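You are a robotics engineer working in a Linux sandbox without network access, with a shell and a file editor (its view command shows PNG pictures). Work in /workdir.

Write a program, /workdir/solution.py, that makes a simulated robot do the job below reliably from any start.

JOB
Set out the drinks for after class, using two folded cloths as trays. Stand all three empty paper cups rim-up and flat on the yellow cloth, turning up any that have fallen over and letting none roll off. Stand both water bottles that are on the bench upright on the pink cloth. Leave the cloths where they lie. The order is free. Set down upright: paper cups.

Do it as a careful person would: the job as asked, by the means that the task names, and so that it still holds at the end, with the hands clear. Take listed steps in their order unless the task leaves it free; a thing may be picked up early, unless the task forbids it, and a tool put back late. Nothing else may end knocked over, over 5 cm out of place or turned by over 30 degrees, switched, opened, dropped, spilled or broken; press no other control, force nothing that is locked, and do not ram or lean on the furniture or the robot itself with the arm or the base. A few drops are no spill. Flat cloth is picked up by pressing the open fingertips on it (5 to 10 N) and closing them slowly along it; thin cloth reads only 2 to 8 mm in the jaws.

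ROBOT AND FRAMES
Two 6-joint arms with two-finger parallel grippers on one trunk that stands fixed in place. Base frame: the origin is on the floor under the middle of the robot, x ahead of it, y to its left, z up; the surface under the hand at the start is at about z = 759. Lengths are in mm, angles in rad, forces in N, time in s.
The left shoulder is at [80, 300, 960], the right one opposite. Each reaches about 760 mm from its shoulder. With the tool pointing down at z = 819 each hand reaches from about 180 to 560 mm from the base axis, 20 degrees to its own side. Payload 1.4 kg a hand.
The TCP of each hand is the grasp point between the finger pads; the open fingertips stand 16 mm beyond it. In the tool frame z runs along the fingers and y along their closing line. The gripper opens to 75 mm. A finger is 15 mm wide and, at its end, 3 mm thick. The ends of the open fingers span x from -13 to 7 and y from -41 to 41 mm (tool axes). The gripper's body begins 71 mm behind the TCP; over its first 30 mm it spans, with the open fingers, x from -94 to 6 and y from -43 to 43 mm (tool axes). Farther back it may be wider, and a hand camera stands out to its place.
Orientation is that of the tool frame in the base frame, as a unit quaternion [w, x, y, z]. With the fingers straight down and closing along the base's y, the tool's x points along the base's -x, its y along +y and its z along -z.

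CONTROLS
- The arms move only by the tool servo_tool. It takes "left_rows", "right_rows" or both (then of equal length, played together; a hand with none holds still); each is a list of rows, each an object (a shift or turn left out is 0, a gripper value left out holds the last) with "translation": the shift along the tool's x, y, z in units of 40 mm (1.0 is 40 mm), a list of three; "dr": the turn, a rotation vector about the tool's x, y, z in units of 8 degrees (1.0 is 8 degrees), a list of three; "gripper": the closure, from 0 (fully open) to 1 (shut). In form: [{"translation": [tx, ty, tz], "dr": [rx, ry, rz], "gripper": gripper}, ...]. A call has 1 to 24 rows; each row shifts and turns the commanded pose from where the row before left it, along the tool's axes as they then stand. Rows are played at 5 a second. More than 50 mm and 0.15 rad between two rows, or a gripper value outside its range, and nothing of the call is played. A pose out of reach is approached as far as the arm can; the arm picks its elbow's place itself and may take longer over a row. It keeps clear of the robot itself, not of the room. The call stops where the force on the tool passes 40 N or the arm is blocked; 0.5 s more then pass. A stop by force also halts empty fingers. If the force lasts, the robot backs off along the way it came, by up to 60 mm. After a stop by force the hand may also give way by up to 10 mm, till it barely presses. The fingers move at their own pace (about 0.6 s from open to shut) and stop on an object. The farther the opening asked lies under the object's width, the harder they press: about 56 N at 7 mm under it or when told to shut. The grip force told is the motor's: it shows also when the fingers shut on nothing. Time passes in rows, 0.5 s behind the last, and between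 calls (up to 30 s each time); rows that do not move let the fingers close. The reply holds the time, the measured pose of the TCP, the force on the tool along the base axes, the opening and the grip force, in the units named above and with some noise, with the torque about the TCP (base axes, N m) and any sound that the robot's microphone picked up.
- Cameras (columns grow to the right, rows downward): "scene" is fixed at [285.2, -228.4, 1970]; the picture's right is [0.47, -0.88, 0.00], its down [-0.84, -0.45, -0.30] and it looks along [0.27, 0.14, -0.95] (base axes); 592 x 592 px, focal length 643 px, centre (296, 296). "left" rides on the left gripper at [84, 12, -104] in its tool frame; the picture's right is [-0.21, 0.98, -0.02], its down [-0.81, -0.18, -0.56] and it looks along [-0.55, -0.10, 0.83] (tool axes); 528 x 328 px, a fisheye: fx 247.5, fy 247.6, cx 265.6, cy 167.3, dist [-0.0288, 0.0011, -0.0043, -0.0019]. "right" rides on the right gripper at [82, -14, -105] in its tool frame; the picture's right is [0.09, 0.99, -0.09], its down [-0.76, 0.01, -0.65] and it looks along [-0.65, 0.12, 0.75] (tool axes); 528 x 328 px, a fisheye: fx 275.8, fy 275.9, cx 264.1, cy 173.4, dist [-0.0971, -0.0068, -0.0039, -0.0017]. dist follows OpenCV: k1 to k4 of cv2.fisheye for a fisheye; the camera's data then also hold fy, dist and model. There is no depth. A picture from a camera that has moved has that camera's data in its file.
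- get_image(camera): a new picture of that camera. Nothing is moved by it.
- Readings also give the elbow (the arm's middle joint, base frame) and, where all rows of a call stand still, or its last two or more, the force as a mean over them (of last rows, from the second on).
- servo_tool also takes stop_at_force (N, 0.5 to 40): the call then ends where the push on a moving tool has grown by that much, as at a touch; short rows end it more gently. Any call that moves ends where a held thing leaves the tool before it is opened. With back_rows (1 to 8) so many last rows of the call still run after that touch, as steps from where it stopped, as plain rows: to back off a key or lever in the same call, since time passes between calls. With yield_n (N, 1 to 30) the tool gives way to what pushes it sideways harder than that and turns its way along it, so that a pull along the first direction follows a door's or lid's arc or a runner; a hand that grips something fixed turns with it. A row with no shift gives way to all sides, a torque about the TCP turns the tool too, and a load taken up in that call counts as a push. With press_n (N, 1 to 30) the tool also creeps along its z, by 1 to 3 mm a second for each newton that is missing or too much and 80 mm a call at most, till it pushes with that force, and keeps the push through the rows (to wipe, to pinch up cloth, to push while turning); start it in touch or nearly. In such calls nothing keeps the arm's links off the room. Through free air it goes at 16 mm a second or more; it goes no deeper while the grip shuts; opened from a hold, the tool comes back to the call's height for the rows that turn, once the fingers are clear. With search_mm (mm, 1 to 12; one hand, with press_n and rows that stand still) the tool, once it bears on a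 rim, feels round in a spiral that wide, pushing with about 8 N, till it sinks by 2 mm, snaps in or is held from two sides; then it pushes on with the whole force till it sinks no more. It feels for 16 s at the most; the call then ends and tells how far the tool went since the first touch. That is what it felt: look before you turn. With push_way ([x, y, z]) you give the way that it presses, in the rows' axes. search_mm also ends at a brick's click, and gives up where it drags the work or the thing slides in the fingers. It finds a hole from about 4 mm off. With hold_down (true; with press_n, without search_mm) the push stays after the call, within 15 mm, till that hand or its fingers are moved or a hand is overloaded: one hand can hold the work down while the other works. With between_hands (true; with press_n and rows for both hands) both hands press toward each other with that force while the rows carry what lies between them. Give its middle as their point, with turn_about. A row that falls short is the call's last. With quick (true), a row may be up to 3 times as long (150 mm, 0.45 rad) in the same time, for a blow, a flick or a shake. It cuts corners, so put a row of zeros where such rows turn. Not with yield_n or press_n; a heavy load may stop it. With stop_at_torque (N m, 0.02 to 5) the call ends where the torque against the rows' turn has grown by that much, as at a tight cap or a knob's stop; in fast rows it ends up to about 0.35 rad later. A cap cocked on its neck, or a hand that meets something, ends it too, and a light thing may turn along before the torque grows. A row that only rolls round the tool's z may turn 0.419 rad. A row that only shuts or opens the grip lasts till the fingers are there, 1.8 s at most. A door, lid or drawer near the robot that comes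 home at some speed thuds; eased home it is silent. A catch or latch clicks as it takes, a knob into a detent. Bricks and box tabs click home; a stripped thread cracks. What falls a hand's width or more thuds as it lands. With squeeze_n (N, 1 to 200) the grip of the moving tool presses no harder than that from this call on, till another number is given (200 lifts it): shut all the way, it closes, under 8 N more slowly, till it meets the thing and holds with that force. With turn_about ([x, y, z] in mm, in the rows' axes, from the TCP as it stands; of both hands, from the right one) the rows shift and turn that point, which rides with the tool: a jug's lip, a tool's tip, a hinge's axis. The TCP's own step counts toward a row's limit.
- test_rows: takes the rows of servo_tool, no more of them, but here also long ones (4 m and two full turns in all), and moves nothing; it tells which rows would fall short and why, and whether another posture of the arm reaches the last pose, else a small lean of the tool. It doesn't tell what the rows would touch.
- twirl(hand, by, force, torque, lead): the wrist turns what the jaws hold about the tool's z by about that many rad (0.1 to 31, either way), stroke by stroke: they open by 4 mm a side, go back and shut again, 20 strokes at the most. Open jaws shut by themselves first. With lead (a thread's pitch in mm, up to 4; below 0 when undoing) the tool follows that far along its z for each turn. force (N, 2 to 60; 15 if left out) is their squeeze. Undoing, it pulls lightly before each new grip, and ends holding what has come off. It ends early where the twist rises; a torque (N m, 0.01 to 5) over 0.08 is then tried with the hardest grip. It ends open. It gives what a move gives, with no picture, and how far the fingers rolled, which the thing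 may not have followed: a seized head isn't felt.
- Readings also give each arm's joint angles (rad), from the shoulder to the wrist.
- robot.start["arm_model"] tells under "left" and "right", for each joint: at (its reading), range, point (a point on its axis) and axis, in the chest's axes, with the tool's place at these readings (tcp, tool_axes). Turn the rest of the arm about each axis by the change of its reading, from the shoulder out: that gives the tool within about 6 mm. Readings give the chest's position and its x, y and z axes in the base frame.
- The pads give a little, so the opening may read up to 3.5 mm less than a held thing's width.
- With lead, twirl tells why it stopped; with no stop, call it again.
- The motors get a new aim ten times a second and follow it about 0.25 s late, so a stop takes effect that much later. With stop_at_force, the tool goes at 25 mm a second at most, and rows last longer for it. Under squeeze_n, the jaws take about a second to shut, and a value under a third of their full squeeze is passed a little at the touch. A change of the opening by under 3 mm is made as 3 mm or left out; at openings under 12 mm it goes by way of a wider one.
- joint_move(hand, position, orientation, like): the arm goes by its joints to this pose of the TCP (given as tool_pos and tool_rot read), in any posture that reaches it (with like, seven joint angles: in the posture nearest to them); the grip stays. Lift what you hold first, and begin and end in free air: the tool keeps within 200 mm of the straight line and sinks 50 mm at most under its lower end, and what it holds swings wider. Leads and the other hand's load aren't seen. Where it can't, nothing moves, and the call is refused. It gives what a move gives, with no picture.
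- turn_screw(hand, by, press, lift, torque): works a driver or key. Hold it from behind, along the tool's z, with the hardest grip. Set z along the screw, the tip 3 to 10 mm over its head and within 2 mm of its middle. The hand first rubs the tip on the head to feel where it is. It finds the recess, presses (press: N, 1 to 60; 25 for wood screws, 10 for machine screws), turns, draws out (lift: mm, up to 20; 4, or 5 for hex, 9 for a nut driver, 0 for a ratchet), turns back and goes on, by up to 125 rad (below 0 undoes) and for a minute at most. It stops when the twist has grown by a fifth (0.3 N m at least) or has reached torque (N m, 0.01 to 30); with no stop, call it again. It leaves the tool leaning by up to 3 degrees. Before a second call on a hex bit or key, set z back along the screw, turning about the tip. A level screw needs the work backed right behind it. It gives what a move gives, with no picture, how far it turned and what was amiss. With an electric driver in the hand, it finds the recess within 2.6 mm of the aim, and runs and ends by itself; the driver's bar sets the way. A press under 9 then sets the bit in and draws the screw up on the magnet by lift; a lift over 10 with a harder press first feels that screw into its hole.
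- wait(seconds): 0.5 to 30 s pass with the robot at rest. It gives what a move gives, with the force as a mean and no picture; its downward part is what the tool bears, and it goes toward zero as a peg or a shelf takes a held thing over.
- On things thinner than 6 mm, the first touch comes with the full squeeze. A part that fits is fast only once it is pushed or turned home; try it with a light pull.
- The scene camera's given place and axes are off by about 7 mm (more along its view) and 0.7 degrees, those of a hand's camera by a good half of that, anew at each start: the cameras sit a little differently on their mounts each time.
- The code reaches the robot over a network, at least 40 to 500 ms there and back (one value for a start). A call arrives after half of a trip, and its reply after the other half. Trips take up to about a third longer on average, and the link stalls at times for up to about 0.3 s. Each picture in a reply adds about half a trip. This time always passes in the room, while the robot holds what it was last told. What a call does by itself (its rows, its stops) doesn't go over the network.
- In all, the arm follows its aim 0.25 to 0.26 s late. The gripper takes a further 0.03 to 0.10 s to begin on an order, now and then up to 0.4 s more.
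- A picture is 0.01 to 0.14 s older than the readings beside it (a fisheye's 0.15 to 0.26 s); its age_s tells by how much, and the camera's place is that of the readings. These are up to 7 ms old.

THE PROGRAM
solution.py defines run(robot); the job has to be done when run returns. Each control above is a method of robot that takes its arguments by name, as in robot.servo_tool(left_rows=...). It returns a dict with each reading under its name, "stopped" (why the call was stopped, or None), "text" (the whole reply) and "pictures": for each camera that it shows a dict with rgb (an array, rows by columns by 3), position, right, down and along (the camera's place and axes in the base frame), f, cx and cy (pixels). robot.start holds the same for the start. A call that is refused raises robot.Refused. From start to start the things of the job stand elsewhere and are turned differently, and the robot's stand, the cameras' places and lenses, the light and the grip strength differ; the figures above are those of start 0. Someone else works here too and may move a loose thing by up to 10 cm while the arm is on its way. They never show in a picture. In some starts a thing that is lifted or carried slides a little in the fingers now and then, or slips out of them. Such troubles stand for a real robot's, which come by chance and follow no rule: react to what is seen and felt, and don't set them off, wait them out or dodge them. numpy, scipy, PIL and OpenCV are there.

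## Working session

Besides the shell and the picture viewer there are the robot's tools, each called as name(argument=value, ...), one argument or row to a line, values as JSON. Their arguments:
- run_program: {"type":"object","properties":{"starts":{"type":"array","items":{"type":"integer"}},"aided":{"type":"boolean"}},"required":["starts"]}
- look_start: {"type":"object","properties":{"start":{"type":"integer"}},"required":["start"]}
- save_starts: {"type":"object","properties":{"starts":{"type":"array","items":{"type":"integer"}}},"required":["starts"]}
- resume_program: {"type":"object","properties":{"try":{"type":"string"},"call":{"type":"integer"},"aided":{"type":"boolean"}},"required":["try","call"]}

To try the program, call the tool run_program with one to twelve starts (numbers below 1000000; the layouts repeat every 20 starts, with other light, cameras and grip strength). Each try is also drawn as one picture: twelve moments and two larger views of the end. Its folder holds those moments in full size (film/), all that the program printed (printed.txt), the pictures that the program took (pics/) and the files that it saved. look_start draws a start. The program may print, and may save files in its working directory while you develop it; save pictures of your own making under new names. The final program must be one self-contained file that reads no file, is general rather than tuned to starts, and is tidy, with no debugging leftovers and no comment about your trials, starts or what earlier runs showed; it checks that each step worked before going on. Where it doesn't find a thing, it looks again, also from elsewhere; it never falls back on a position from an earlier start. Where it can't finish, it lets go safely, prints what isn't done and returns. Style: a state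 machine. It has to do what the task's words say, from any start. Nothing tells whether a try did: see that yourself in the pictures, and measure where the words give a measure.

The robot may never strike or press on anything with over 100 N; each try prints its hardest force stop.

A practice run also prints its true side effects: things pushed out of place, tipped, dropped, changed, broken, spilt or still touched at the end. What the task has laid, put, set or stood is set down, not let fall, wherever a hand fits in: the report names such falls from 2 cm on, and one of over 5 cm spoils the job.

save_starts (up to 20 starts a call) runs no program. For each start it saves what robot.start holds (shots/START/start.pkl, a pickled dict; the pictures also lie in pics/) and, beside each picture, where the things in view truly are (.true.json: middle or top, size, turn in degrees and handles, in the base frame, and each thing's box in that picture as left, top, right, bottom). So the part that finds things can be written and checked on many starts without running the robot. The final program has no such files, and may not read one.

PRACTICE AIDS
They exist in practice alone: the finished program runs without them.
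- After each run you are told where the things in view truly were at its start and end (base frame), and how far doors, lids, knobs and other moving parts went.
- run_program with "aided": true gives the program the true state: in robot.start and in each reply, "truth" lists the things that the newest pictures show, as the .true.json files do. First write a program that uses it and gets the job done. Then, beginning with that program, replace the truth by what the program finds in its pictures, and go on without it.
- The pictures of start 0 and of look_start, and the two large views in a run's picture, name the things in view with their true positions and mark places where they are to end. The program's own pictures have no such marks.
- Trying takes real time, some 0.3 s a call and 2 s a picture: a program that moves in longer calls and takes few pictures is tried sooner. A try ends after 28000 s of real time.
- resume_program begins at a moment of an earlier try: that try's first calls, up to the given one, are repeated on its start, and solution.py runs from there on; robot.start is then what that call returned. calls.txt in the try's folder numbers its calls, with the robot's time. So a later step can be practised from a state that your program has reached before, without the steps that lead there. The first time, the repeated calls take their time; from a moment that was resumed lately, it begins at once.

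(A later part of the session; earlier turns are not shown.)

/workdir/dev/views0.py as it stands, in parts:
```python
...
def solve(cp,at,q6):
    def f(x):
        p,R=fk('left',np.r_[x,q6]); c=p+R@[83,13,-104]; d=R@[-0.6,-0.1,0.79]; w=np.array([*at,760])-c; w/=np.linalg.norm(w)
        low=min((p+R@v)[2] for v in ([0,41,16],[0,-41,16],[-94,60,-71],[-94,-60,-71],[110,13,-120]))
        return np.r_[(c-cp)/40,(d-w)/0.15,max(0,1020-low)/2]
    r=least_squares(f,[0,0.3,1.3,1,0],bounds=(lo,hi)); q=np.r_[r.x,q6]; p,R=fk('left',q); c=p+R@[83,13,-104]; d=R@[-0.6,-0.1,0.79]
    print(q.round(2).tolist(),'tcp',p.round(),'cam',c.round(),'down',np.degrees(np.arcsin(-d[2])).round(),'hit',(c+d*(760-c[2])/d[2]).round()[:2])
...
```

```bash
cd /workdir && cat > src/10_kin.py <<'EOF'
"""Stand three paper cups on the yellow cloth and two bottles on the pink one.

The hands' cameras survey the bench. Its speckles tie the pictures together,
which calibrates the arms and gives a map on which later pictures are located.
Cups and bottles are fitted as solids of revolution. A planner picks grips,
hands and stops on the way, and a state machine (Job) moves one thing at a
time, looking before and after each step.

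Lengths are in mm, angles in rad. Everything is in the base frame.
"""
import heapq
import itertools

import cv2
import numpy as np
from scipy import ndimage
from scipy.optimize import least_squares
from scipy.spatial.transform import Rotation

DEG = np.pi / 180
UP = np.array([0.0, 0.0, 1.0])
HANDS = ("left", "right")
SIDE = {"left": 1.0, "right": -1.0}
OTHER = {"left": "right", "right": "left"}


# ---------------------------------------------------------------- geometry

def norm(v):
    return np.sqrt(np.sum(np.square(v), axis=-1))


def unit(v):
    v = np.asarray(v, float)
    return v / np.maximum(norm(v), 1e-9)[..., None]


def turn(axis, angle):
    """Rotation matrices about the x (0), y (1) or z (2) axis."""
    angle = np.asarray(angle, float)
    i, j = (axis + 1) % 3, (axis + 2) % 3
    R = np.zeros(angle.shape + (3, 3))
    R[..., axis, axis] = 1
    R[..., i, i] = R[..., j, j] = np.cos(angle)
    R[..., j, i] = np.sin(angle)
    R[..., i, j] = -R[..., j, i]
    return R


def rot_exp(vector):
    return cv2.Rodrigues(np.array(vector, float))[0]


def rot_log(R):
    return Rotation.from_matrix(R).as_rotvec()


def transposed(R):
    return np.swapaxes(R, -1, -2)


def frame_along(axis):
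    """A rotation whose z is `axis`; its x points as far up as it can."""
    hint = UP if abs(axis[2]) < 0.9 else np.array([1.0, 0.0, 0.0])
    x = unit(hint - axis * (hint @ axis))
    return np.column_stack([x, np.cross(axis, x), axis])


def angle_between(a, b):
    return float(np.arccos(np.clip(unit(a) @ unit(b), -1, 1)))


# -------------------------------------------------------------- kinematics
# Joints: base yaw, shoulder, elbow, wrist pitch, wrist yaw, roll.

SHOULDER_OFFSET, UPPER_ARM, WRIST = 20.0, 264.0, 74.0
FOREARM = np.array([-60.0, 0.0, 245.0])
WRIST_TO_TCP = np.array([44.0, 0.0, 166.3])
Q_MIN = np.array([-1.9, -1.45, 0.46, -1.48, -1.45, -2.0])
Q_MAX = np.array([1.9, 2.0, 2.9, 1.48, 1.45, 2.0])
JAW_MAX = 75.0


def arm_root(hand):
    return np.array([60.0, 300.0 * SIDE[hand], 960.0])


def mirrored(hand, q):
    """A posture of the left arm, for either arm."""
    s = SIDE[hand]
    return np.asarray(q, float) * [s, 1, 1, 1, s, s]


def links(hand, q):
    """Places and axes of shoulder, elbow, wrist pitch, wrist yaw and TCP."""
    q = np.asarray(q, float)
    R0 = turn(2, q[..., 0])
    R1 = R0 @ turn(1, q[..., 1])
    R2 = R1 @ turn(1, q[..., 2])
    R3 = R2 @ turn(1, q[..., 3])
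    R4 = R3 @ turn(0, -q[..., 4])
    R5 = R4 @ turn(2, q[..., 5])
    p1 = arm_root(hand) + SHOULDER_OFFSET * R0[..., 0]
    p2 = p1 + UPPER_ARM * R1[..., 2]
    p3 = p2 + R2 @ FOREARM
    p4 = p3 + WRIST * R3[..., 2]
    return (p1, p2, p3, p4, p4 + R5 @ WRIST_TO_TCP), (R1, R2, R3, R4, R5)


def fk(hand, q):
    places, axes = links(hand, q)
    return places[-1], axes[-1]


def ik(hand, p, R):
    """Joints for tool poses; beyond reach the elbow comes out below its range."""
    w = p - R @ WRIST_TO_TCP - arm_root(hand)
    yaw = np.arctan2(w[..., 1], w[..., 0])
    M = turn(2, -yaw) @ R
    side = np.arcsin(np.clip(M[..., 1, 2], -1, 1))
    pitch = np.arctan2(M[..., 0, 2], M[..., 2, 2]) % (2 * np.pi)
    N = transposed(turn(1, pitch) @ turn(0, -side)) @ M
    roll = np.arctan2(N[..., 1, 0], N[..., 0, 0])
    out = np.hypot(w[..., 0], w[..., 1]) - SHOULDER_OFFSET - WRIST * np.sin(pitch)
    high = w[..., 2] - WRIST * np.cos(pitch)
    fore = norm(FOREARM)
    bend = np.arccos(np.clip((out**2 + high**2 - UPPER_ARM**2 - fore**2)
                             / (2 * UPPER_ARM * fore), -1, 1))
    shoulder = np.arctan2(out, high) - np.arctan2(fore * np.sin(bend),
                                                  UPPER_ARM + fore * np.cos(bend))
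    elbow = bend + np.arctan2(-FOREARM[0], FOREARM[2])
    return np.stack([yaw, shoulder, elbow, pitch - shoulder - elbow, side, roll], -1)


def joint_room(q):
    return np.minimum(q - Q_MIN, Q_MAX - q).min(-1)


def joint_torques(hand, q, load=0.0):
    """Rough torques (N m) that gravity puts on the joints, `load` N at the TCP."""
    (p1, p2, p3, p4, tcp), (R1, _, R3, _, R5) = links(hand, q)
    weights = [(14, (p1 + p2) / 2), (10, (p2 + p3) / 2), (4.5, p4),
               (9, p4 + 70 * R5[..., 2]), (load, tcp)]
    joints = [(p1, R1[..., 1]), (p2, R1[..., 1]), (p3, R1[..., 1]),
              (p4, -R3[..., 0]), (p4, R5[..., 2])]
    torque = np.zeros(np.shape(q))
    for k, (pivot, axis) in enumerate(joints):
        lever = sum(w * (at - pivot) for w, at in weights[k:]) / 1000
        torque[..., k + 1] = lever[..., 0] * axis[..., 1] - lever[..., 1] * axis[..., 0]
    return torque
EOF
cat > src/20_arm.py <<'EOF'
# ------------------------------------------------------------------ motion

class Stopped(Exception):
    """A move ended before its last row."""


class Arm:
    """Moves one soft arm along joint paths.

    A joint trails its aim by an amount that depends on its load and on the way
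    it last turned. That lead is learnt from the readings and added to the aim.
    """

    # Per joint: constant, sag per N m, friction, friction per N m, sag per
    # N m of payload (degrees).
    LEAD = [[0, 0, 0.2, 0, 0], [0, -0.04, 0.3, 0.06, -0.5], [0, 0.05, 0.3, 0.06, -0.5],
            [0, -0.1, 0.3, 0.15, -2], [0, 0, 0.3, 0.1, -2], [0, 0, 0.3, 0.1, -2]]
    LEAD_DOUBT = [[0.2, 0, 0.1, 0, 0], [0.4, 0.05, 0.2, 0.03, 0.5], [0.4, 0.1, 0.2, 0.05, 0.5],
                  [0.4, 0.3, 0.2, 0.1, 2], [0.3, 0.3, 0.2, 0.1, 2], [0.3, 0, 0.2, 0.1, 2]]
    TOLERANCE = np.array([0.07, 0.08, 0.11, 0.16, 0.22, 0.4]) * DEG
    LEVER = np.array([550.0, 500.0, 400.0, 300.0, 300.0, 250.0])

    def __init__(self, robot, hand):
        self.robot, self.hand = robot, hand
        self.lead = np.array(self.LEAD, float) * DEG
        self.doubt = np.array([np.diag(d) for d in (np.array(self.LEAD_DOUBT) * DEG) ** 2])
        self.way = np.zeros(6)       # the way each joint was last driven
        self.play = np.zeros(6)      # the side of its gear play that it rests on
        self.load = 0.0
        self.q = None
        self.read(robot.start)
        self.aim = self.q.copy()

    def read(self, reply):
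        j, s = reply[self.hand + "_joint angles"], SIDE[self.hand]
        q = np.array([-s * j[0], j[1], j[3], j[4], s * (j[5] - np.pi / 2), -s * j[6]])
        if self.q is not None:
            self.play = np.clip(self.play + (q - self.q) / (0.14 * DEG), -1, 1)
        self.q = q
        self.width = reply[self.hand + "_width"]
        self.force = np.array(reply[self.hand + "_force"])

    def features(self, q, way):
        own = joint_torques(self.hand, q)
        full = joint_torques(self.hand, q, self.load)
        return np.stack([np.ones_like(own), own, way, way * np.abs(full), full - own], -1)

    def lead_at(self, q, way):
        return (self.features(q, way) * self.lead).sum(-1)

    def learn(self, sliding):
        """Kalman update of the lead of the joints that turned up to the end."""
        features = self.features(self.q, self.way)
        for j in np.flatnonzero(sliding):
            f, P = features[j], self.doubt[j]
            P[0, 0] += (0.06 * DEG) ** 2
            gain = P @ f / (f @ P @ f + (0.12 * DEG) ** 2)
            self.lead[j] += gain * (self.aim[j] - self.q[j] - f @ self.lead[j])
            P -= np.outer(gain, f @ P)

    def send(self, aims, opening=None, **options):
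        """Play joint aims, one a row."""
        aims = np.clip(aims, Q_MIN - [0, 0, 0.1, 0.045, 0.05, 0.05], Q_MAX + 0.045)
        p, R = fk(self.hand, np.vstack([self.aim, aims]))
        rows = [{"translation": (R[i].T @ (p[i + 1] - p[i]) / 40).tolist(),
                 "dr": (rot_log(R[i].T @ R[i + 1]) / (8 * DEG)).tolist()}
                for i in range(len(aims))]
        if opening is not None:
            rows[0]["gripper"] = float(np.clip(1 - opening / JAW_MAX, 0, 1))
        for i in range(0, len(rows), 24):
            reply = self.robot.servo_tool(**{self.hand + "_rows": rows[i:i + 24]}, **options)
            self.read(reply)
            self.aim = aims[min(i + 24, len(rows)) - 1].copy()
            trace('servo', self, reply)  #DEV
            if reply["stopped"] or "out of reach" in reply["text"]:
                self.aim, self.way = self.q.copy(), np.zeros(6)
                raise Stopped(reply["stopped"] or "out of reach")

    def anchor(self):
        """Make the robot's commanded pose the one that is kept here. In free air only."""
        self.aim = np.clip(self.aim, Q_MIN, Q_MAX)
        p, R = fk(self.hand, self.aim)
        q, s = self.aim.tolist(), SIDE[self.hand]
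        try:
            self.read(self.robot.joint_move(
                hand=self.hand, position=p.tolist(),
                orientation=np.roll(Rotation.from_matrix(R).as_quat(), 1).tolist(),
                like=[-s * q[0], q[1], 0.0, q[2], q[3], s * q[4] + np.pi / 2, -s * q[5]]))
        except self.robot.Refused:
            log('anchor refused')  #DEV
            return

    def follow(self, path, speed=30.0, opening=None, **options):
        """Go through the postures of `path` at `speed` mm a row, easing in and out."""
        path = np.vstack([self.q, path])
        fine = np.concatenate([np.linspace(a, b, 12, endpoint=False)
                               for a, b in zip(path, path[1:])] + [path[-1:]])
        p, R = fk(self.hand, fine)
        steps = np.max([norm(np.diff(p, axis=0)),
                        260 * norm(rot_log(transposed(R[:-1]) @ R[1:])),
                        200 * np.abs(np.diff(fine, axis=0)).max(1)], axis=0)
        along = np.r_[0, np.cumsum(steps + 1e-6)]
        marks = [0.0]
        while marks[-1] < along[-1]:
            rest = along[-1] - marks[-1]
            marks.append(marks[-1] + min(speed, 0.25 * speed + marks[-1], 1.0 + 0.45 * rest))
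        track = np.column_stack([np.interp(marks, along, column) for column in fine.T])
        way, turned, aims = self.way.copy(), self.q.copy(), []
        driven = np.zeros(6, bool)
        for q in track[1:]:
            moves = np.abs(q - turned) > self.TOLERANCE
            way[moves] = np.sign(q - turned)[moves]
            turned[moves] = q[moves]
            driven |= moves
            aims.append(q + self.lead_at(q, way * np.where(driven, 1, 0.5)))
        self.way = way
        before = self.q
        self.send(np.array(aims), opening, **options)
        sliding = driven & (np.abs(self.q - before) > 2 * self.TOLERANCE)
        self.play[sliding] = way[sliding]
        trace('follow', self, path[-1])  #DEV
        self.learn(sliding)

    def settle(self, goal, within=1.0, tries=7):
        """Nudge the joints until the TCP reads `within` mm of its place at `goal`."""
        p_goal, R_goal = fk(self.hand, goal)
        stuck = np.zeros(6)
        for _ in range(tries):
            p, R = fk(self.hand, self.q)
            error = goal - self.q
            wrong = np.abs(error) > self.TOLERANCE
            if not wrong.any() or max(norm(p - p_goal), 60 * norm(rot_log(R.T @ R_goal))) < within:
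                break
            way = np.where(wrong, np.sign(error), self.way)
            fresh = goal + self.lead_at(goal, 0.8 * way)
            onward = self.aim + 0.85 * error + way * stuck * 0.08 * DEG
            onward = way * np.maximum(way * onward, way * fresh - 0.25 * DEG)
            aim = np.where(wrong, np.where(way == self.way, onward, fresh), self.aim)
            before, self.way = self.q, way
            rows = 2 + int(norm(fk(self.hand, aim)[0] - fk(self.hand, self.aim)[0]) / 8)
            self.send(np.linspace(self.aim, aim, rows + 1)[1:])
            sliding = (self.q - before) * way > 0.03 * DEG
            stuck = np.where(wrong & ~sliding, stuck + 1, 0)
            trace('settle', self, goal)  #DEV
            self.learn(wrong & sliding)
        return norm(fk(self.hand, self.q)[0] - p_goal)

    def jaws(self, opening, squeeze=200):
        self.send(np.tile(self.aim, (5, 1)), opening, squeeze_n=squeeze)
EOF
cat > dev/devlib.py <<'EOF'
# ---- dev helpers
import pickle, time as _time
np.set_printoptions(suppress=True, linewidth=200, precision=2)
DEVLOG = {'f': None, 'rec': [], 'pics': [], 't': 0, 'quiet': False}
def log(*a):
    if DEVLOG['quiet']: return
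    print(f"[{DEVLOG['t']:.0f}]", *[np.round(x, 2) if isinstance(x, (float, np.floating)) else x for x in a], file=DEVLOG['f'], flush=True)
def trace(kind, arm, x):
    if kind == 'servo':
        DEVLOG['t'] = x['time_s']
        extra = [l for l in x['text'].split('\n') if not l.startswith(('left_', 'right_', 'time_s', 'chest')) and 'joints allow' not in l]
        if extra or x['stopped']: log('  reply:', x['stopped'], extra)
        DEVLOG['rec'].append((kind, arm.hand, x['time_s'], arm.aim.copy(), arm.q.copy(), arm.way.copy(), arm.load, arm.force, arm.width, x[arm.hand + '_grip_force']))
    else:
        DEVLOG['rec'].append((kind, arm.hand, DEVLOG['t'], np.array(x), arm.q.copy()))
EOF
cat > build.py <<'EOF'
import sys,glob,re
# python3 build.py [tail.py]  -> dev build;  python3 build.py final -> clean build
arg=sys.argv[1] if len(sys.argv)>1 else None
src='\n\n\n'.join(open(f).read().strip('\n') for f in sorted(glob.glob('/workdir/src/*.py')))+'\n'
if arg=='final':
    src=''.join(l for l in src.splitlines(True) if '#DEV' not in l)
    open('/workdir/solution.py','w').write(src)
else:
    src+='\n\n'+open('/workdir/dev/devlib.py').read()
    open('/workdir/dev/lib.py','w').write(src)
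    if arg: open('/workdir/solution.py','w').write(src+'\n\n'+open(arg).read())
EOF
cat > dev/tail_survey.py <<'EOF'
POSES=[[-0.03, 0.22, 1.33, 1.45, 0.03, 0.0],[0.51, 0.33, 1.45, 1.45, -0.74, -0.9],[0.44, 0.12, 1.75, 1.08, -0.72, -1.9],[0.29, 0.88, 0.64, 1.37, -0.8, -1.9],
[-0.16, 0.67, 0.99, 0.89, -0.54, -1.9],[-0.28, 0.38, 1.43, 1.07, -0.71, -1.9],[-0.59, 0.43, 1.03, 1.45, 0.07, 0.0],[-0.8, 0.62, 0.97, 1.45, 0.7, 1.0],
[-0.42, 0.61, 1.11, 0.8, 0.51, 1.9],[0.21, 0.61, 0.77, 1.45, -0.11, 1.5],[0.1,-0.35,1.7,0.6,0,0],[0.25, 0.0, 1.54, 1.45, -0.1, 1.0]]
def run(robot):
    DEVLOG['f']=open('log.txt','w')
    arms={h:Arm(robot,h) for h in HANDS}; P=[]
    def keep(c,pic,tag,truth): P.append(dict(cam=c,tag=tag,pic=pic,state={h:(a.q.copy(),a.play.copy(),a.width,a.load) for h,a in arms.items()},truth=truth))
    def shot(c,tag):
        r=robot.get_image(camera=c); keep(c,r['pictures'][c],tag,r.get('truth'))
    for h,a in arms.items():
        keep(h,robot.start['pictures'][h],'start',robot.start.get('truth'))
    for h,a in arms.items():
        p,R=fk(h,a.q); a.follow([ik(h,p+[-15,0,100],R),mirrored(h,POSES[-1])]); a.anchor()
    for h,a in arms.items():
        for i,q in enumerate(POSES):
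            q=mirrored(h,q); mid=(a.q+q)/2; mid[1]-=0.08
            a.follow([mid,q],36)
            if i in (3,4,8): a.settle(q)
            shot(h,i)
    shot('scene','scene')
    pickle.dump((P,DEVLOG['rec']),open('survey.pkl','wb'))
EOF
python3 build.py dev/tail_survey.py; python3 - <<'EOF'
from solution import *
pts=np.array([[0,41,16],[0,-41,16],[-94,60,-71],[-94,-60,-71],[110,13,-120],[0,65,-60],[0,-65,-60]])
Q=[POSES[-1]]+POSES
for a,b in zip(Q,Q[1:]):
    p,R=fk('left',np.linspace(a,b,20)); z=(p[:,None]+pts@transposed(R))[...,2].min(1); print(z[[0,-1]].round(),z.min().round(),p[-1].round())
EOF
```

```text
[1029. 1022.] 1022.0 [ 372.  296. 1039.]
[1022. 1021.] 998.0 [ 402.  334. 1047.]
[1021. 1028.] 1021.0 [ 437.  322. 1041.]
[1028. 1027.] 1027.0 [ 599.  306. 1049.]
[1027. 1023.] 1022.0 [ 588.   92. 1051.]
[1023. 1028.] 1023.0 [ 433.   47. 1042.]
[1028. 1025.] 996.0 [ 382.   99. 1043.]
[1025. 1021.] 1005.0 [ 445.   98. 1051.]
[1021. 1017.] 1009.0 [ 610.  183. 1046.]
[1017. 1021.] 1009.0 [ 517.  423. 1048.]
[1021. 1133.] 1021.0 [ 421.  336. 1190.]
[1133. 1029.] 1029.0 [ 323.  388. 1048.]
```

run_program(
  starts=[0,38],
  aided=true,
)

```text
start 0: the program ran to its end; ended at 143 s after 86 calls; force stops 0; side effects: none; picture: runs/006_start0/film.png
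truly, at the start (base frame, mm): paper cup middle [582.0, -20.0, 816.0], turned 87.0 degrees; folded cleaning cloth middle [460.0, 22.0, 768.0]; paper cup middle [634.0, -396.0, 798.0], turned 18.0 degrees; paper cup middle [653.0, -93.0, 813.0], turned 178.0 degrees; water bottle middle [601.0, 50.0, 865.0], turned 80.0 degrees; folded cleaning cloth middle [520.0, 257.0, 768.0]; water bottle middle [650.0, -276.0, 865.0], turned 143.0 degrees; chalk block middle [556.0, -451.0, 778.0], turned -48.0 degrees; lid middle [650.0, -276.0, 968.0], turned 143.0 degrees; lid middle [601.0, 50.0, 968.0], turned 80.0 degrees; silver collar handle middle [787.0, 176.0, 781.0], turned to -0.0 degrees (shut 0.0, open 42.0); spring collar middle [783.0, 197.0, 776.0], turned 139.0 degrees
truly, at the end (base frame, mm): paper cup middle [582.0, -20.0, 816.0], turned 87.0 degrees; folded cleaning cloth middle [460.0, 22.0, 768.0]; paper cup middle [634.0, -396.0, 798.0], turned 18.0 degrees; paper cup middle [653.0, -93.0, 813.0], turned 178.0 degrees; water bottle middle [601.0, 50.0, 865.0], turned 80.0 degrees; folded cleaning cloth middle [520.0, 257.0, 768.0]; water bottle middle [650.0, -276.0, 865.0], turned 143.0 degrees; lid middle [650.0, -276.0, 968.0], turned 143.0 degrees; chalk block middle [556.0, -451.0, 778.0], turned -48.0 degrees; lid middle [601.0, 50.0, 968.0], turned 80.0 degrees
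truly, parts that move: silver collar handle turns from 0 (shut) to 42 (open) degrees: -0 at the start, -0 to -0 on the way, -0 at the end; silver collar handle turns from 0 (shut) to 42 (open) degrees: -0 at the start, -0 to -0 on the way, -0 at the end; silver collar handle turns from 0 (shut) to 42 (open) degrees: -0 at the start, -0 to -0 on the way, -0 at the end; silver collar handle turns from 0 (shut) to 42 (open) degrees: 0 at the start, 0 to 0 on the way, 0 at the end; silver collar handle turns from 0 (shut) to 42 (open) degrees: -0 at the start, -0 to -0 on the way, -0 at the end; cream box front latch turns from 0 (shut) to 100 (open) degrees: 30 at the start, 30 to 30 on the way, 30 at the end; grey lid handle slides from 0 (shut) to 12 (open) mm: -0 at the start, -0 to -0 on the way, -0 at the end

start 38: the program crashed; ended at 15 s after 7 calls; force stops 0; side effects: none; picture: runs/006_start38/film.png
truly, at the start (base frame, mm): paper cup middle [817.0, 92.0, 799.0], turned -71.0 degrees; folded cleaning cloth middle [562.0, 232.0, 771.0]; paper cup middle [453.0, -370.0, 799.0], turned -46.0 degrees; paper cup middle [613.0, -186.0, 821.0], turned 67.0 degrees; water bottle middle [731.0, 53.0, 868.0], turned -109.0 degrees; folded cleaning cloth middle [378.0, -39.0, 771.0]; water bottle middle [553.0, -256.0, 868.0], turned -34.0 degrees; chalk block middle [340.0, -355.0, 804.0], turned -22.0 degrees; lid middle [553.0, -256.0, 971.0], turned -34.0 degrees; storage box middle [656.0, -432.0, 840.0], turned 72.0 degrees; cream box front latch middle [704.0, -283.0, 913.0], turned to 30.0 degrees (shut 0.0, open 100.0); grey lid handle middle [382.0, -628.0, 778.0], slid to -0.0 (shut 0.0, open 12.0); box lid middle [382.0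, -628.0, 772.0], turned -80.0 degrees; cream box rear latch middle [606.0, -589.0, 903.0], turned to 80.0 degrees (shut 0.0, open 100.0); sponge middle [126.0, -560.0, 777.0]; silver collar handle middle [754.0, -196.0, 773.0], turned to -0.0 degrees (shut 0.0, open 42.0)
truly, at the end (base frame, mm): paper cup middle [817.0, 92.0, 799.0], turned -71.0 degrees; folded cleaning cloth middle [562.0, 232.0, 771.0]; paper cup middle [453.0, -370.0, 799.0], turned -46.0 degrees; paper cup middle [613.0, -186.0, 821.0], turned 67.0 degrees; water bottle middle [731.0, 53.0, 868.0], turned -109.0 degrees; folded cleaning cloth middle [378.0, -39.0, 771.0]; water bottle middle [553.0, -256.0, 868.0], turned -34.0 degrees; chalk block middle [340.0, -355.0, 804.0], turned -22.0 degrees; lid middle [553.0, -256.0, 971.0], turned -34.0 degrees; grey lid handle middle [382.0, -628.0, 778.0], slid to -0.0 (shut 0.0, open 12.0); box lid middle [382.0, -628.0, 772.0], turned -80.0 degrees; sponge middle [126.0, -560.0, 777.0]; cream box rear latch middle [606.0, -589.0, 903.0], turned to 80.0 degrees (shut 0.0, open 100.0); storage box middle [656.0, -432.0, 840.0], turned 72.0 degrees; cream box front latch middle [704.0, -283.0, 913.0], turned to 30.0 degrees (shut 0.0, open 100.0)
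truly, parts that move: cream box front latch turns from 0 (shut) to 100 (open) degrees: 30 at the start, 30 to 30 on the way, 30 at the end; grey lid handle slides from 0 (shut) to 12 (open) mm: -0 at the start, -0 to -0 on the way, -0 at the end; cream box rear latch turns from 0 (shut) to 100 (open) degrees: 80 at the start, 80 to 80 on the way, 80 at the end; silver collar handle turns from 0 (shut) to 42 (open) degrees: -0 at the start, -0 to -0 on the way, -0 at the end
Traceback (most recent call last):
  File "solution.py", line 337, in run
    a.follow([mid,q],36)
    ~~~~~~~~^^^^^^^^^^^^
  File "solution.py", line 270, in follow
    self.send(np.array(aims), opening, **options)
    ~~~~~~~~~^^^^^^^^^^^^^^^^^^^^^^^^^^^^^^^^^^^^
  File "solution.py", line 223, in send
    reply = self.robot.servo_tool(**{self.hand + "_rows": rows[i:i + 24]}, **options)
Refused: row 8 steps farther than a row can; nothing moved
```

```bash
cd /workdir; cat > dev/servo_rep.py <<'EOF'
import sys,glob; sys.path.insert(0,'/workdir/dev')
from lib import *
P,rec=pickle.load(open(sys.argv[1],'rb'))[:2]
for r in rec:
    if r[0]=='follow': print('\n',r[1][0],round(r[2]),end=' ')
    if r[0]!='servo': print(' '.join(f'{v:.1f}' for v in fk(r[1],r[4])[0]-fk(r[1],r[3])[0]),end=' | ')
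EOF
d=$(ls -d runs/*_start0 | tail -1); cat $d/log.txt; python3 dev/servo_rep.py $d/survey.pkl
```

```text
 l 4 -2.3 -0.5 -1.1 | 
 r 8 -2.3 1.1 -1.7 | 
 l 12 2.4 0.1 -0.1 | 
 l 17 -1.2 -0.7 -1.6 | 
 l 20 -1.1 -0.2 2.3 | 
 l 24 -0.3 0.0 3.2 | 0.8 -0.8 2.3 | -0.7 0.3 -10.4 | -1.1 0.1 -12.8 | 0.3 0.1 11.9 | 0.8 1.5 -5.0 | -1.9 -1.6 7.5 | -0.1 2.0 -2.8 | 
 l 37 -3.3 -0.1 -0.4 | -0.2 -1.1 -1.4 | 1.8 0.2 -0.8 | -0.6 0.1 -3.0 | 1.1 1.5 6.0 | -1.1 -1.0 0.6 | -0.2 -0.6 -3.5 | 1.1 0.3 -1.7 | 
 l 49 0.4 0.2 1.3 | 
 l 55 0.5 -0.2 -1.2 | 
 l 59 -0.0 -0.7 -0.2 | 
 l 62 -0.7 -0.4 -1.9 | 0.8 -1.6 0.3 | 0.8 -1.3 0.6 | -1.5 -0.7 -3.2 | -1.8 0.0 -1.0 | 0.5 -0.9 1.4 | 1.8 -1.1 3.9 | -1.7 0.6 -2.6 | 
 l 74 1.8 -0.1 0.0 | 
 l 78 -0.7 0.9 3.9 | 
 l 82 0.3 -0.1 0.5 | 
 r 86 2.4 0.1 0.9 | 
 r 90 -0.6 0.3 -2.2 | 
 r 93 -0.7 0.9 1.7 | 
 r 97 1.0 -0.4 2.6 | -0.4 -0.1 -4.5 | 0.4 -0.2 -1.0 | 0.3 -0.1 0.9 | 
 r 104 -0.4 -1.6 1.2 | -0.6 -0.0 -1.2 | -1.0 1.1 -1.1 | -0.1 -0.2 -0.9 | 
 r 110 0.3 0.0 2.3 | 
 r 116 0.4 0.7 -1.3 | 
 r 120 0.2 -0.5 -0.1 | 
 r 123 -0.8 -0.7 1.4 | -0.8 0.3 0.8 | -0.4 0.5 -1.9 | 1.7 1.5 -2.8 | 0.4 0.9 -2.1 | -0.4 0.5 -2.3 | -0.2 0.7 -0.2 | 
 r 134 -0.8 1.5 -0.4 | 
 r 138 -0.4 -0.8 1.7 | 
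 r 142 0.7 0.3 -0.8 | 
```

```bash
cd /workdir; python3 - <<'EOF'
import sys,glob; sys.path.insert(0,'/workdir/dev')
from lib import *
P,rec=pickle.load(open('runs/006_start0/survey.pkl','rb'))
f=lambda v:' '.join(f'{x:5.2f}' for x in v/DEG)
for i,r in enumerate(rec):
    if r[0]=='settle' or (r[0]=='follow' and i+2<len(rec) and rec[i+2][0]=='settle'):
        if r[2]>105: break
        s=rec[i-1]; print(r[0][0],'aim',f((s[3]-r[3])[:5]),'| q',f((r[4]-r[3])[:5]))
EOF
```

```text
f aim -0.22  0.58 -0.59  0.05 -0.47 | q  0.00 -1.03  1.32 -1.09  0.01
s aim -0.22  1.45 -1.71  0.97 -0.47 | q -0.11  0.06 -0.57  0.11  0.01
s aim  0.16  1.45  0.06  0.97 -0.47 | q  0.06  1.60 -0.97  1.60  0.01
s aim  0.16 -0.25  0.97  0.27 -0.47 | q  0.06  1.20  0.34  0.80 -0.05
s aim  0.16 -1.27 -1.02 -0.41 -0.47 | q  0.06 -0.40 -1.55  0.29 -0.27
s aim  0.16  1.12  0.74 -0.66  0.20 | q  0.17  0.40  0.46 -0.52 -0.16
s aim -0.21 -0.98 -0.44  0.45  0.20 | q -0.11 -0.34 -1.09  1.09  0.01
s aim  0.16  0.94  0.84 -0.57  0.20 | q  0.17 -0.23  0.92 -0.57  0.24
f aim -0.24 -0.88  0.49 -0.18  0.30 | q -0.06 -0.57  0.86  0.11 -0.05
s aim -0.24  1.06 -0.56 -0.18  0.30 | q -0.11 -0.17  0.69 -0.69  0.01
s aim  0.08  1.21 -1.14  0.37  0.30 | q  0.06  0.40 -0.40 -0.11 -0.05
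s aim  0.08 -0.59 -0.11  0.37  0.30 | q -0.06  0.00  0.40  0.00  0.24
s aim  0.08 -0.59 -0.93  0.37 -0.34 | q  0.17 -0.29 -0.52  0.00  0.01
s aim -0.21  0.94 -0.14  0.37 -0.34 | q -0.11 -0.17  0.17  0.00 -0.05
s aim  0.09  1.08 -0.75  0.37 -0.34 | q -0.06  0.40 -0.11  0.29 -0.05
s aim  0.09 -0.66 -0.18 -0.17 -0.34 | q  0.06  0.11  0.29 -0.52 -0.05
f aim  0.13  1.03 -0.45  0.26 -0.29 | q -0.06  0.17 -0.11  0.46 -0.05
s aim  0.13 -0.59 -0.35 -0.13 -0.29 | q -0.06  0.06 -0.11 -0.11 -0.22
s aim  0.13 -0.59 -0.17 -0.13 -0.29 | q -0.06  0.06 -0.11 -0.23 -0.10
s aim  0.13 -0.59  0.09  0.64 -0.29 | q -0.06 -0.23  0.80 -0.23 -0.33
s aim  0.13  0.82 -1.08  0.91  0.35 | q -0.06 -0.17  0.23  0.34 -0.10
s aim  0.13  0.97 -1.27  0.03  0.35 | q -0.06  0.17 -0.57  0.29 -0.05
s aim  0.13 -0.61 -0.47 -0.22  0.35 | q -0.06  0.17 -0.80 -0.11  0.07
s aim  0.13 -0.83  0.30 -0.22  0.35 | q -0.06 -0.34  1.09 -0.52  0.18
f aim  0.14  0.53 -0.42  0.10  0.41 | q  0.00 -0.11 -0.29 -0.17 -0.01
s aim  0.14  0.62  0.29  0.24  0.41 | q  0.00  0.06  0.74 -0.11 -0.13
s aim  0.14  0.62 -0.38  0.24  0.41 | q  0.00  0.46 -0.69  0.52 -0.01
s aim  0.14 -0.70  0.12 -0.04  0.41 | q  0.00  0.40 -0.97  0.63 -0.01
f aim  0.14 -1.01  0.15 -0.08 -0.28 | q -0.17 -0.17  0.00  0.23  0.05
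s aim  0.29  0.44  0.15 -0.28 -0.28 | q  0.06 -0.11  0.29  0.00 -0.24
```

```bash
cd /workdir; python3 - <<'EOF'
s=open('src/20_arm.py').read()
a=s.index('    def settle'); b=s.index('    def jaws')
s=s[:a]+'''    def settle(self, goal, within=1.2, tries=9):
        """Nudge the aim until the TCP reads `within` mm of its place at `goal`."""
        p_goal, R_goal = fk(self.hand, goal)

        def miss(q):
            p, R = fk(self.hand, q)
            return np.concatenate([p_goal - p, 40 * rot_log(R_goal @ transposed(R))], -1)

        J = (miss(goal) - miss(goal + 1e-4 * np.eye(6))).T / 1e-4
        error, least = miss(self.q), 0.0
        for _ in range(tries):
            if norm(error[:3]) < within and norm(error[3:]) < within:
                break
            nudge = error * max(0.85, least / norm(error))
            step = np.linalg.solve(J.T @ J + 25**2 * np.eye(6), J.T @ nudge)
            before = self.q
            self.send(np.linspace(self.aim, self.aim + step, 3 + int(norm(nudge) / 4))[1:])
            moved = np.abs(self.q - before) > self.TOLERANCE
            self.way[moved] = np.sign(self.q - before)[moved]
            gained = (error - miss(self.q)) @ unit(error)
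            least = 2.2 if gained < 0.3 * norm(error) else 0.0
            error = miss(self.q)
            trace('settle', self, goal)  #DEV
        return norm(error[:3])

'''+s[b:]
s=s.replace('''        p, R = fk(self.hand, np.vstack([self.aim, aims]))
        rows''','''        p, R = fk(self.hand, np.vstack([self.aim, aims]))
        parts = np.maximum(norm(np.diff(p, axis=0)) / 47,
                           norm(rot_log(transposed(R[:-1]) @ R[1:])) / 0.145).astype(int) + 1
        aims = np.concatenate([np.linspace(a, b, n + 1)[1:]
                               for a, b, n in zip([self.aim, *aims], aims, parts)])
        p, R = fk(self.hand, np.vstack([self.aim, aims]))
        rows''')
s=s.replace("    LEVER = np.array([550.0, 500.0, 400.0, 300.0, 300.0, 250.0])\n","").replace("260 * norm","280 * norm")
open('src/20_arm.py','w').write(s)
s=open('dev/tail_survey.py').read()
s=s.replace("    shot('scene','scene')\n","""    shot('scene','scene')
    if EXTRA:
        a=arms['left']
        for p,pi in (((720,470,860),30),((760,430,850),25),((560,480,850),55),((400,480,850),85),((680,470,960),40)):
            R=turn(2,0.25)@turn(1,(90+pi)*DEG); p=np.array(p,float); d=unit(UP-R[:,2])
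            a.follow([ik('left',p+d*110,R),ik('left',p+d*60,R)]); shot('left','near')
            a.follow([ik('left',p+d*k,R) for k in (40,20)],8)
            a.follow([ik('left',p+d*k,R) for k in (10,0)],5); a.settle(ik('left',p,R)); shot('left','near')
            a.follow([ik('left',p+d*k,R) for k in (40,80,120)],15)
""")
open('dev/tail_survey.py','w').write('EXTRA=True\n'+s)
EOF
python3 build.py dev/tail_survey.py
```

```text
(no output)
```

run_program(
  starts=[0,38],
  aided=true,
)

```text
start 0: the program ran to its end; ended at 238 s after 150 calls; force stops 0; side effects: none; picture: runs/007_start0/film.png
truly, at the start (base frame, mm): paper cup middle [582.0, -20.0, 816.0], turned 87.0 degrees; folded cleaning cloth middle [460.0, 22.0, 768.0]; paper cup middle [634.0, -396.0, 798.0], turned 18.0 degrees; paper cup middle [653.0, -93.0, 813.0], turned 178.0 degrees; water bottle middle [601.0, 50.0, 865.0], turned 80.0 degrees; folded cleaning cloth middle [520.0, 257.0, 768.0]; water bottle middle [650.0, -276.0, 865.0], turned 143.0 degrees; chalk block middle [556.0, -451.0, 778.0], turned -48.0 degrees; lid middle [650.0, -276.0, 968.0], turned 143.0 degrees; lid middle [601.0, 50.0, 968.0], turned 80.0 degrees; silver collar handle middle [787.0, 176.0, 781.0], turned to -0.0 degrees (shut 0.0, open 42.0); spring collar middle [783.0, 197.0, 776.0], turned 139.0 degrees
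truly, at the end (base frame, mm): paper cup middle [582.0, -20.0, 816.0], turned 87.0 degrees; folded cleaning cloth middle [460.0, 22.0, 768.0]; paper cup middle [634.0, -396.0, 798.0], turned 18.0 degrees; paper cup middle [653.0, -93.0, 813.0], turned 178.0 degrees; water bottle middle [601.0, 50.0, 865.0], turned 80.0 degrees; folded cleaning cloth middle [520.0, 257.0, 768.0]; water bottle middle [650.0, -276.0, 865.0], turned 143.0 degrees; lid middle [650.0, -276.0, 968.0], turned 143.0 degrees; chalk block middle [556.0, -451.0, 778.0], turned -48.0 degrees; plate post middle [695.0, 715.0, 843.0], turned -110.0 degrees; lid middle [601.0, 50.0, 968.0], turned 80.0 degrees; silver collar handle middle [787.0, 176.0, 781.0], turned to -0.0 degrees (shut 0.0, open 42.0); spring collar middle [783.0, 197.0, 776.0], turned 139.0 degrees
truly, parts that move: silver collar handle turns from 0 (shut) to 42 (open) degrees: -0 at the start, -0 to -0 on the way, -0 at the end; silver collar handle turns from 0 (shut) to 42 (open) degrees: -0 at the start, -0 to -0 on the way, -0 at the end; silver collar handle turns from 0 (shut) to 42 (open) degrees: -0 at the start, -0 to -0 on the way, -0 at the end; silver collar handle turns from 0 (shut) to 42 (open) degrees: 0 at the start, 0 to 0 on the way, 0 at the end; silver collar handle turns from 0 (shut) to 42 (open) degrees: -0 at the start, -0 to -0 on the way, -0 at the end; cream box front latch turns from 0 (shut) to 100 (open) degrees: 30 at the start, 30 to 30 on the way, 30 at the end

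start 38: the program ran to its end; ended at 255 s after 128 calls; force stops 0; side effects: none; picture: runs/007_start38/film.png
truly, at the start (base frame, mm): paper cup middle [817.0, 92.0, 799.0], turned -71.0 degrees; folded cleaning cloth middle [562.0, 232.0, 771.0]; paper cup middle [453.0, -370.0, 799.0], turned -46.0 degrees; paper cup middle [613.0, -186.0, 821.0], turned 67.0 degrees; water bottle middle [731.0, 53.0, 868.0], turned -109.0 degrees; folded cleaning cloth middle [378.0, -39.0, 771.0]; water bottle middle [553.0, -256.0, 868.0], turned -34.0 degrees; chalk block middle [340.0, -355.0, 804.0], turned -22.0 degrees; lid middle [553.0, -256.0, 971.0], turned -34.0 degrees; storage box middle [656.0, -432.0, 840.0], turned 72.0 degrees; cream box front latch middle [704.0, -283.0, 913.0], turned to 30.0 degrees (shut 0.0, open 100.0); grey lid handle middle [382.0, -628.0, 778.0], slid to -0.0 (shut 0.0, open 12.0); box lid middle [382.0, -628.0, 772.0], turned -80.0 degrees; cream box rear latch middle [606.0, -589.0, 903.0], turned to 80.0 degrees (shut 0.0, open 100.0); sponge middle [126.0, -560.0, 777.0]; silver collar handle middle [754.0, -196.0, 773.0], turned to -0.0 degrees (shut 0.0, open 42.0)
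truly, at the end (base frame, mm): paper cup middle [817.0, 92.0, 799.0], turned -71.0 degrees; folded cleaning cloth middle [562.0, 232.0, 771.0]; paper cup middle [453.0, -370.0, 799.0], turned -46.0 degrees; paper cup middle [613.0, -186.0, 821.0], turned 67.0 degrees; water bottle middle [731.0, 53.0, 868.0], turned -109.0 degrees; folded cleaning cloth middle [378.0, -39.0, 771.0]; water bottle middle [553.0, -256.0, 868.0], turned -34.0 degrees; chalk block middle [340.0, -355.0, 804.0], turned -22.0 degrees; lid middle [553.0, -256.0, 971.0], turned -34.0 degrees; grey lid handle middle [382.0, -628.0, 778.0], slid to -0.0 (shut 0.0, open 12.0); box lid middle [382.0, -628.0, 772.0], turned -80.0 degrees; cream box rear latch middle [606.0, -589.0, 903.0], turned to 80.0 degrees (shut 0.0, open 100.0); sponge middle [126.0, -560.0, 777.0]; storage box middle [656.0, -432.0, 840.0], turned 72.0 degrees; cream box front latch middle [704.0, -283.0, 913.0], turned to 30.0 degrees (shut 0.0, open 100.0)
truly, parts that move: cream box front latch turns from 0 (shut) to 100 (open) degrees: 30 at the start, 30 to 30 on the way, 30 at the end; grey lid handle slides from 0 (shut) to 12 (open) mm: -0 at the start, -0 to -0 on the way, -0 at the end; cream box rear latch turns from 0 (shut) to 100 (open) degrees: 80 at the start, 80 to 80 on the way, 80 at the end; silver collar handle turns from 0 (shut) to 42 (open) degrees: -0 at the start, -0 to -0 on the way, -0 at the end; silver collar handle turns from 0 (shut) to 42 (open) degrees: -0 at the start, -0 to -0 on the way, -0 at the end; silver collar handle turns from 0 (shut) to 42 (open) degrees: -0 at the start, -0 to -0 on the way, -0 at the end; silver collar handle turns from 0 (shut) to 42 (open) degrees: -0.1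 at the start, -0.1 to -0.1 on the way, -0.1 at the end
```

```bash
cd /workdir; d=$(ls -d runs/*_start0 | tail -1); cat $d/log.txt; python3 dev/servo_rep.py $d/survey.pkl | awk 'length>25 || NR>27'; d=$(ls -d runs/*_start38 | tail -1); cat $d/log.txt; python3 dev/servo_rep.py $d/survey.pkl | tail -20
```

```text
 l 24 0.7 0.2 2.3 | 1.4 -0.6 1.4 | 0.4 0.1 -8.1 | 0.9 -0.9 -0.8 | -0.1 0.4 -0.9 | 
 l 32 -2.0 -0.8 -2.6 | -1.0 -0.5 -2.5 | -1.0 -0.5 0.7 | -0.3 0.5 0.9 | 
 l 52 -2.6 -1.0 -8.8 | 0.8 -0.1 -4.4 | 1.0 -0.4 -3.9 | 1.8 -0.8 -4.2 | 1.0 -0.1 -4.1 | -0.8 -0.5 -3.1 | -0.2 -0.8 1.6 | -0.2 0.4 1.3 | -0.2 -0.8 1.6 | -0.5 1.9 -0.1 | 
 r 89 1.6 0.5 3.4 | 1.0 0.7 -0.5 | 0.7 0.8 -0.9 | 0.0 -0.5 -1.8 | -0.5 0.2 -1.7 | 1.6 -0.0 -0.6 | 0.5 1.2 -4.2 | -0.7 -0.1 5.5 | -0.4 -0.1 -3.9 | -0.6 -0.1 1.9 | 
 r 103 -2.6 0.5 0.1 | -2.4 -0.6 -0.7 | -0.7 0.4 4.9 | 0.1 0.6 5.1 | -0.8 0.2 2.2 | -0.4 0.2 1.9 | 0.7 -0.7 1.8 | 0.8 0.4 -2.0 | 1.0 -0.7 -2.1 | 0.3 0.4 -2.4 | 
 r 130 -2.5 -2.5 -4.5 | 0.7 0.3 -5.4 | 1.5 0.6 -1.5 | 1.5 0.6 -1.5 | 0.0 0.8 -2.3 | 0.8 0.0 -2.5 | -0.3 0.0 -2.7 | 0.4 -0.6 1.5 | -0.4 0.2 1.0 | 
 l 157 0.3 0.9 1.4 | 
 l 160 -0.1 -0.3 -1.9 | 
 l 162 1.2 0.0 -0.8 | 1.3 0.1 -0.3 | 0.9 0.2 -0.7 | -3.2 -0.8 -7.2 | -2.2 -0.6 -4.5 | 0.2 -1.3 -1.8 | -0.2 0.0 -1.8 | -0.5 -0.1 -2.2 | 1.3 1.8 1.5 | -0.9 0.2 -0.9 | 
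 l 175 -2.0 -2.0 -5.2 | 
 l 178 -0.6 -1.1 -1.4 | 
 l 181 0.8 -1.6 1.2 | 
 l 183 -0.3 -0.8 -2.9 | 0.3 -0.5 0.2 | 
 l 187 -0.2 0.2 -0.3 | 
 l 190 -0.3 -0.9 -1.3 | 
 l 193 -1.1 -0.2 -0.4 | 
 l 195 1.2 1.4 0.3 | 2.6 0.8 1.7 | 3.1 0.6 0.4 | 0.9 -0.9 -0.6 | 0.5 0.1 -0.6 | 
 l 203 0.3 1.0 2.7 | 
 l 206 -0.6 0.3 -0.6 | 
 l 209 0.2 0.5 0.3 | 
 l 211 -0.7 0.2 -1.2 | -1.1 -0.0 -1.9 | 0.1 0.6 -1.5 | -0.0 0.5 -1.2 | -0.5 -1.0 -1.4 | -0.5 -0.9 -0.4 | 
 l 220 -0.0 0.7 2.0 | 
 l 224 -1.7 0.5 -3.1 | 
 l 226 -2.0 -1.2 -7.1 | 
 l 228 2.0 -1.2 6.5 | 2.4 0.9 1.0 | 1.3 -0.1 -1.4 | -0.2 0.3 -3.9 | 0.4 -0.1 1.2 | -0.6 -0.4 -1.5 | 0.1 0.1 0.4 | 
 l 238 0.1 -1.1 5.0 | 
 l 161 0.6 -0.6 -2.0 | 
 l 164 -0.2 -1.7 -0.4 | 
 l 167 -1.9 -0.3 -3.0 | 0.6 0.4 1.0 | 0.1 0.2 -0.5 | 
 l 174 0.6 1.5 -1.2 | 
 l 176 0.4 2.0 0.6 | 
 l 180 -1.5 -3.6 -2.7 | 
 l 182 1.0 -1.3 1.4 | 0.5 0.5 0.0 | 
 l 188 -0.7 -0.5 -0.4 | 
 l 192 2.3 -1.0 0.9 | 
 l 195 -1.7 0.3 -1.6 | 
 l 197 0.7 -1.0 0.7 | 1.0 0.2 1.0 | 2.8 -0.2 1.8 | 2.5 0.8 1.8 | -0.4 0.3 -2.5 | -0.7 -0.9 -1.9 | -1.9 -0.6 -2.3 | -0.1 0.4 0.4 | 
 l 211 0.5 0.4 0.3 | 
 l 215 -1.4 1.9 0.8 | 
 l 218 0.1 0.0 1.0 | 
 l 220 -0.8 1.1 -0.1 | -1.4 0.4 -1.0 | -1.3 -0.5 -2.0 | -0.7 0.4 -2.2 | -0.2 -0.8 -1.2 | 0.5 -0.4 -0.3 | 
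 l 231 -0.2 -0.6 0.7 | 
 l 236 2.1 -0.5 -5.8 | 
 l 239 0.0 0.8 -1.5 | 
 l 241 1.8 -1.3 1.1 | 1.8 0.1 -1.2 | 0.9 -0.7 -2.4 | 0.5 0.6 -2.4 | -0.2 0.4 -3.0 | -0.8 0.2 -3.4 | -0.2 -1.0 -2.6 | -0.0 0.4 -0.1 | 
 l 255 -1.8 -1.3 0.4 | 
```

```bash
cd /workdir; sed -i 's/^EXTRA=True/EXTRA=False/; /if i in (3,4,8)/d' dev/tail_survey.py; python3 build.py dev/tail_survey.py
```

```text
(no output)
```

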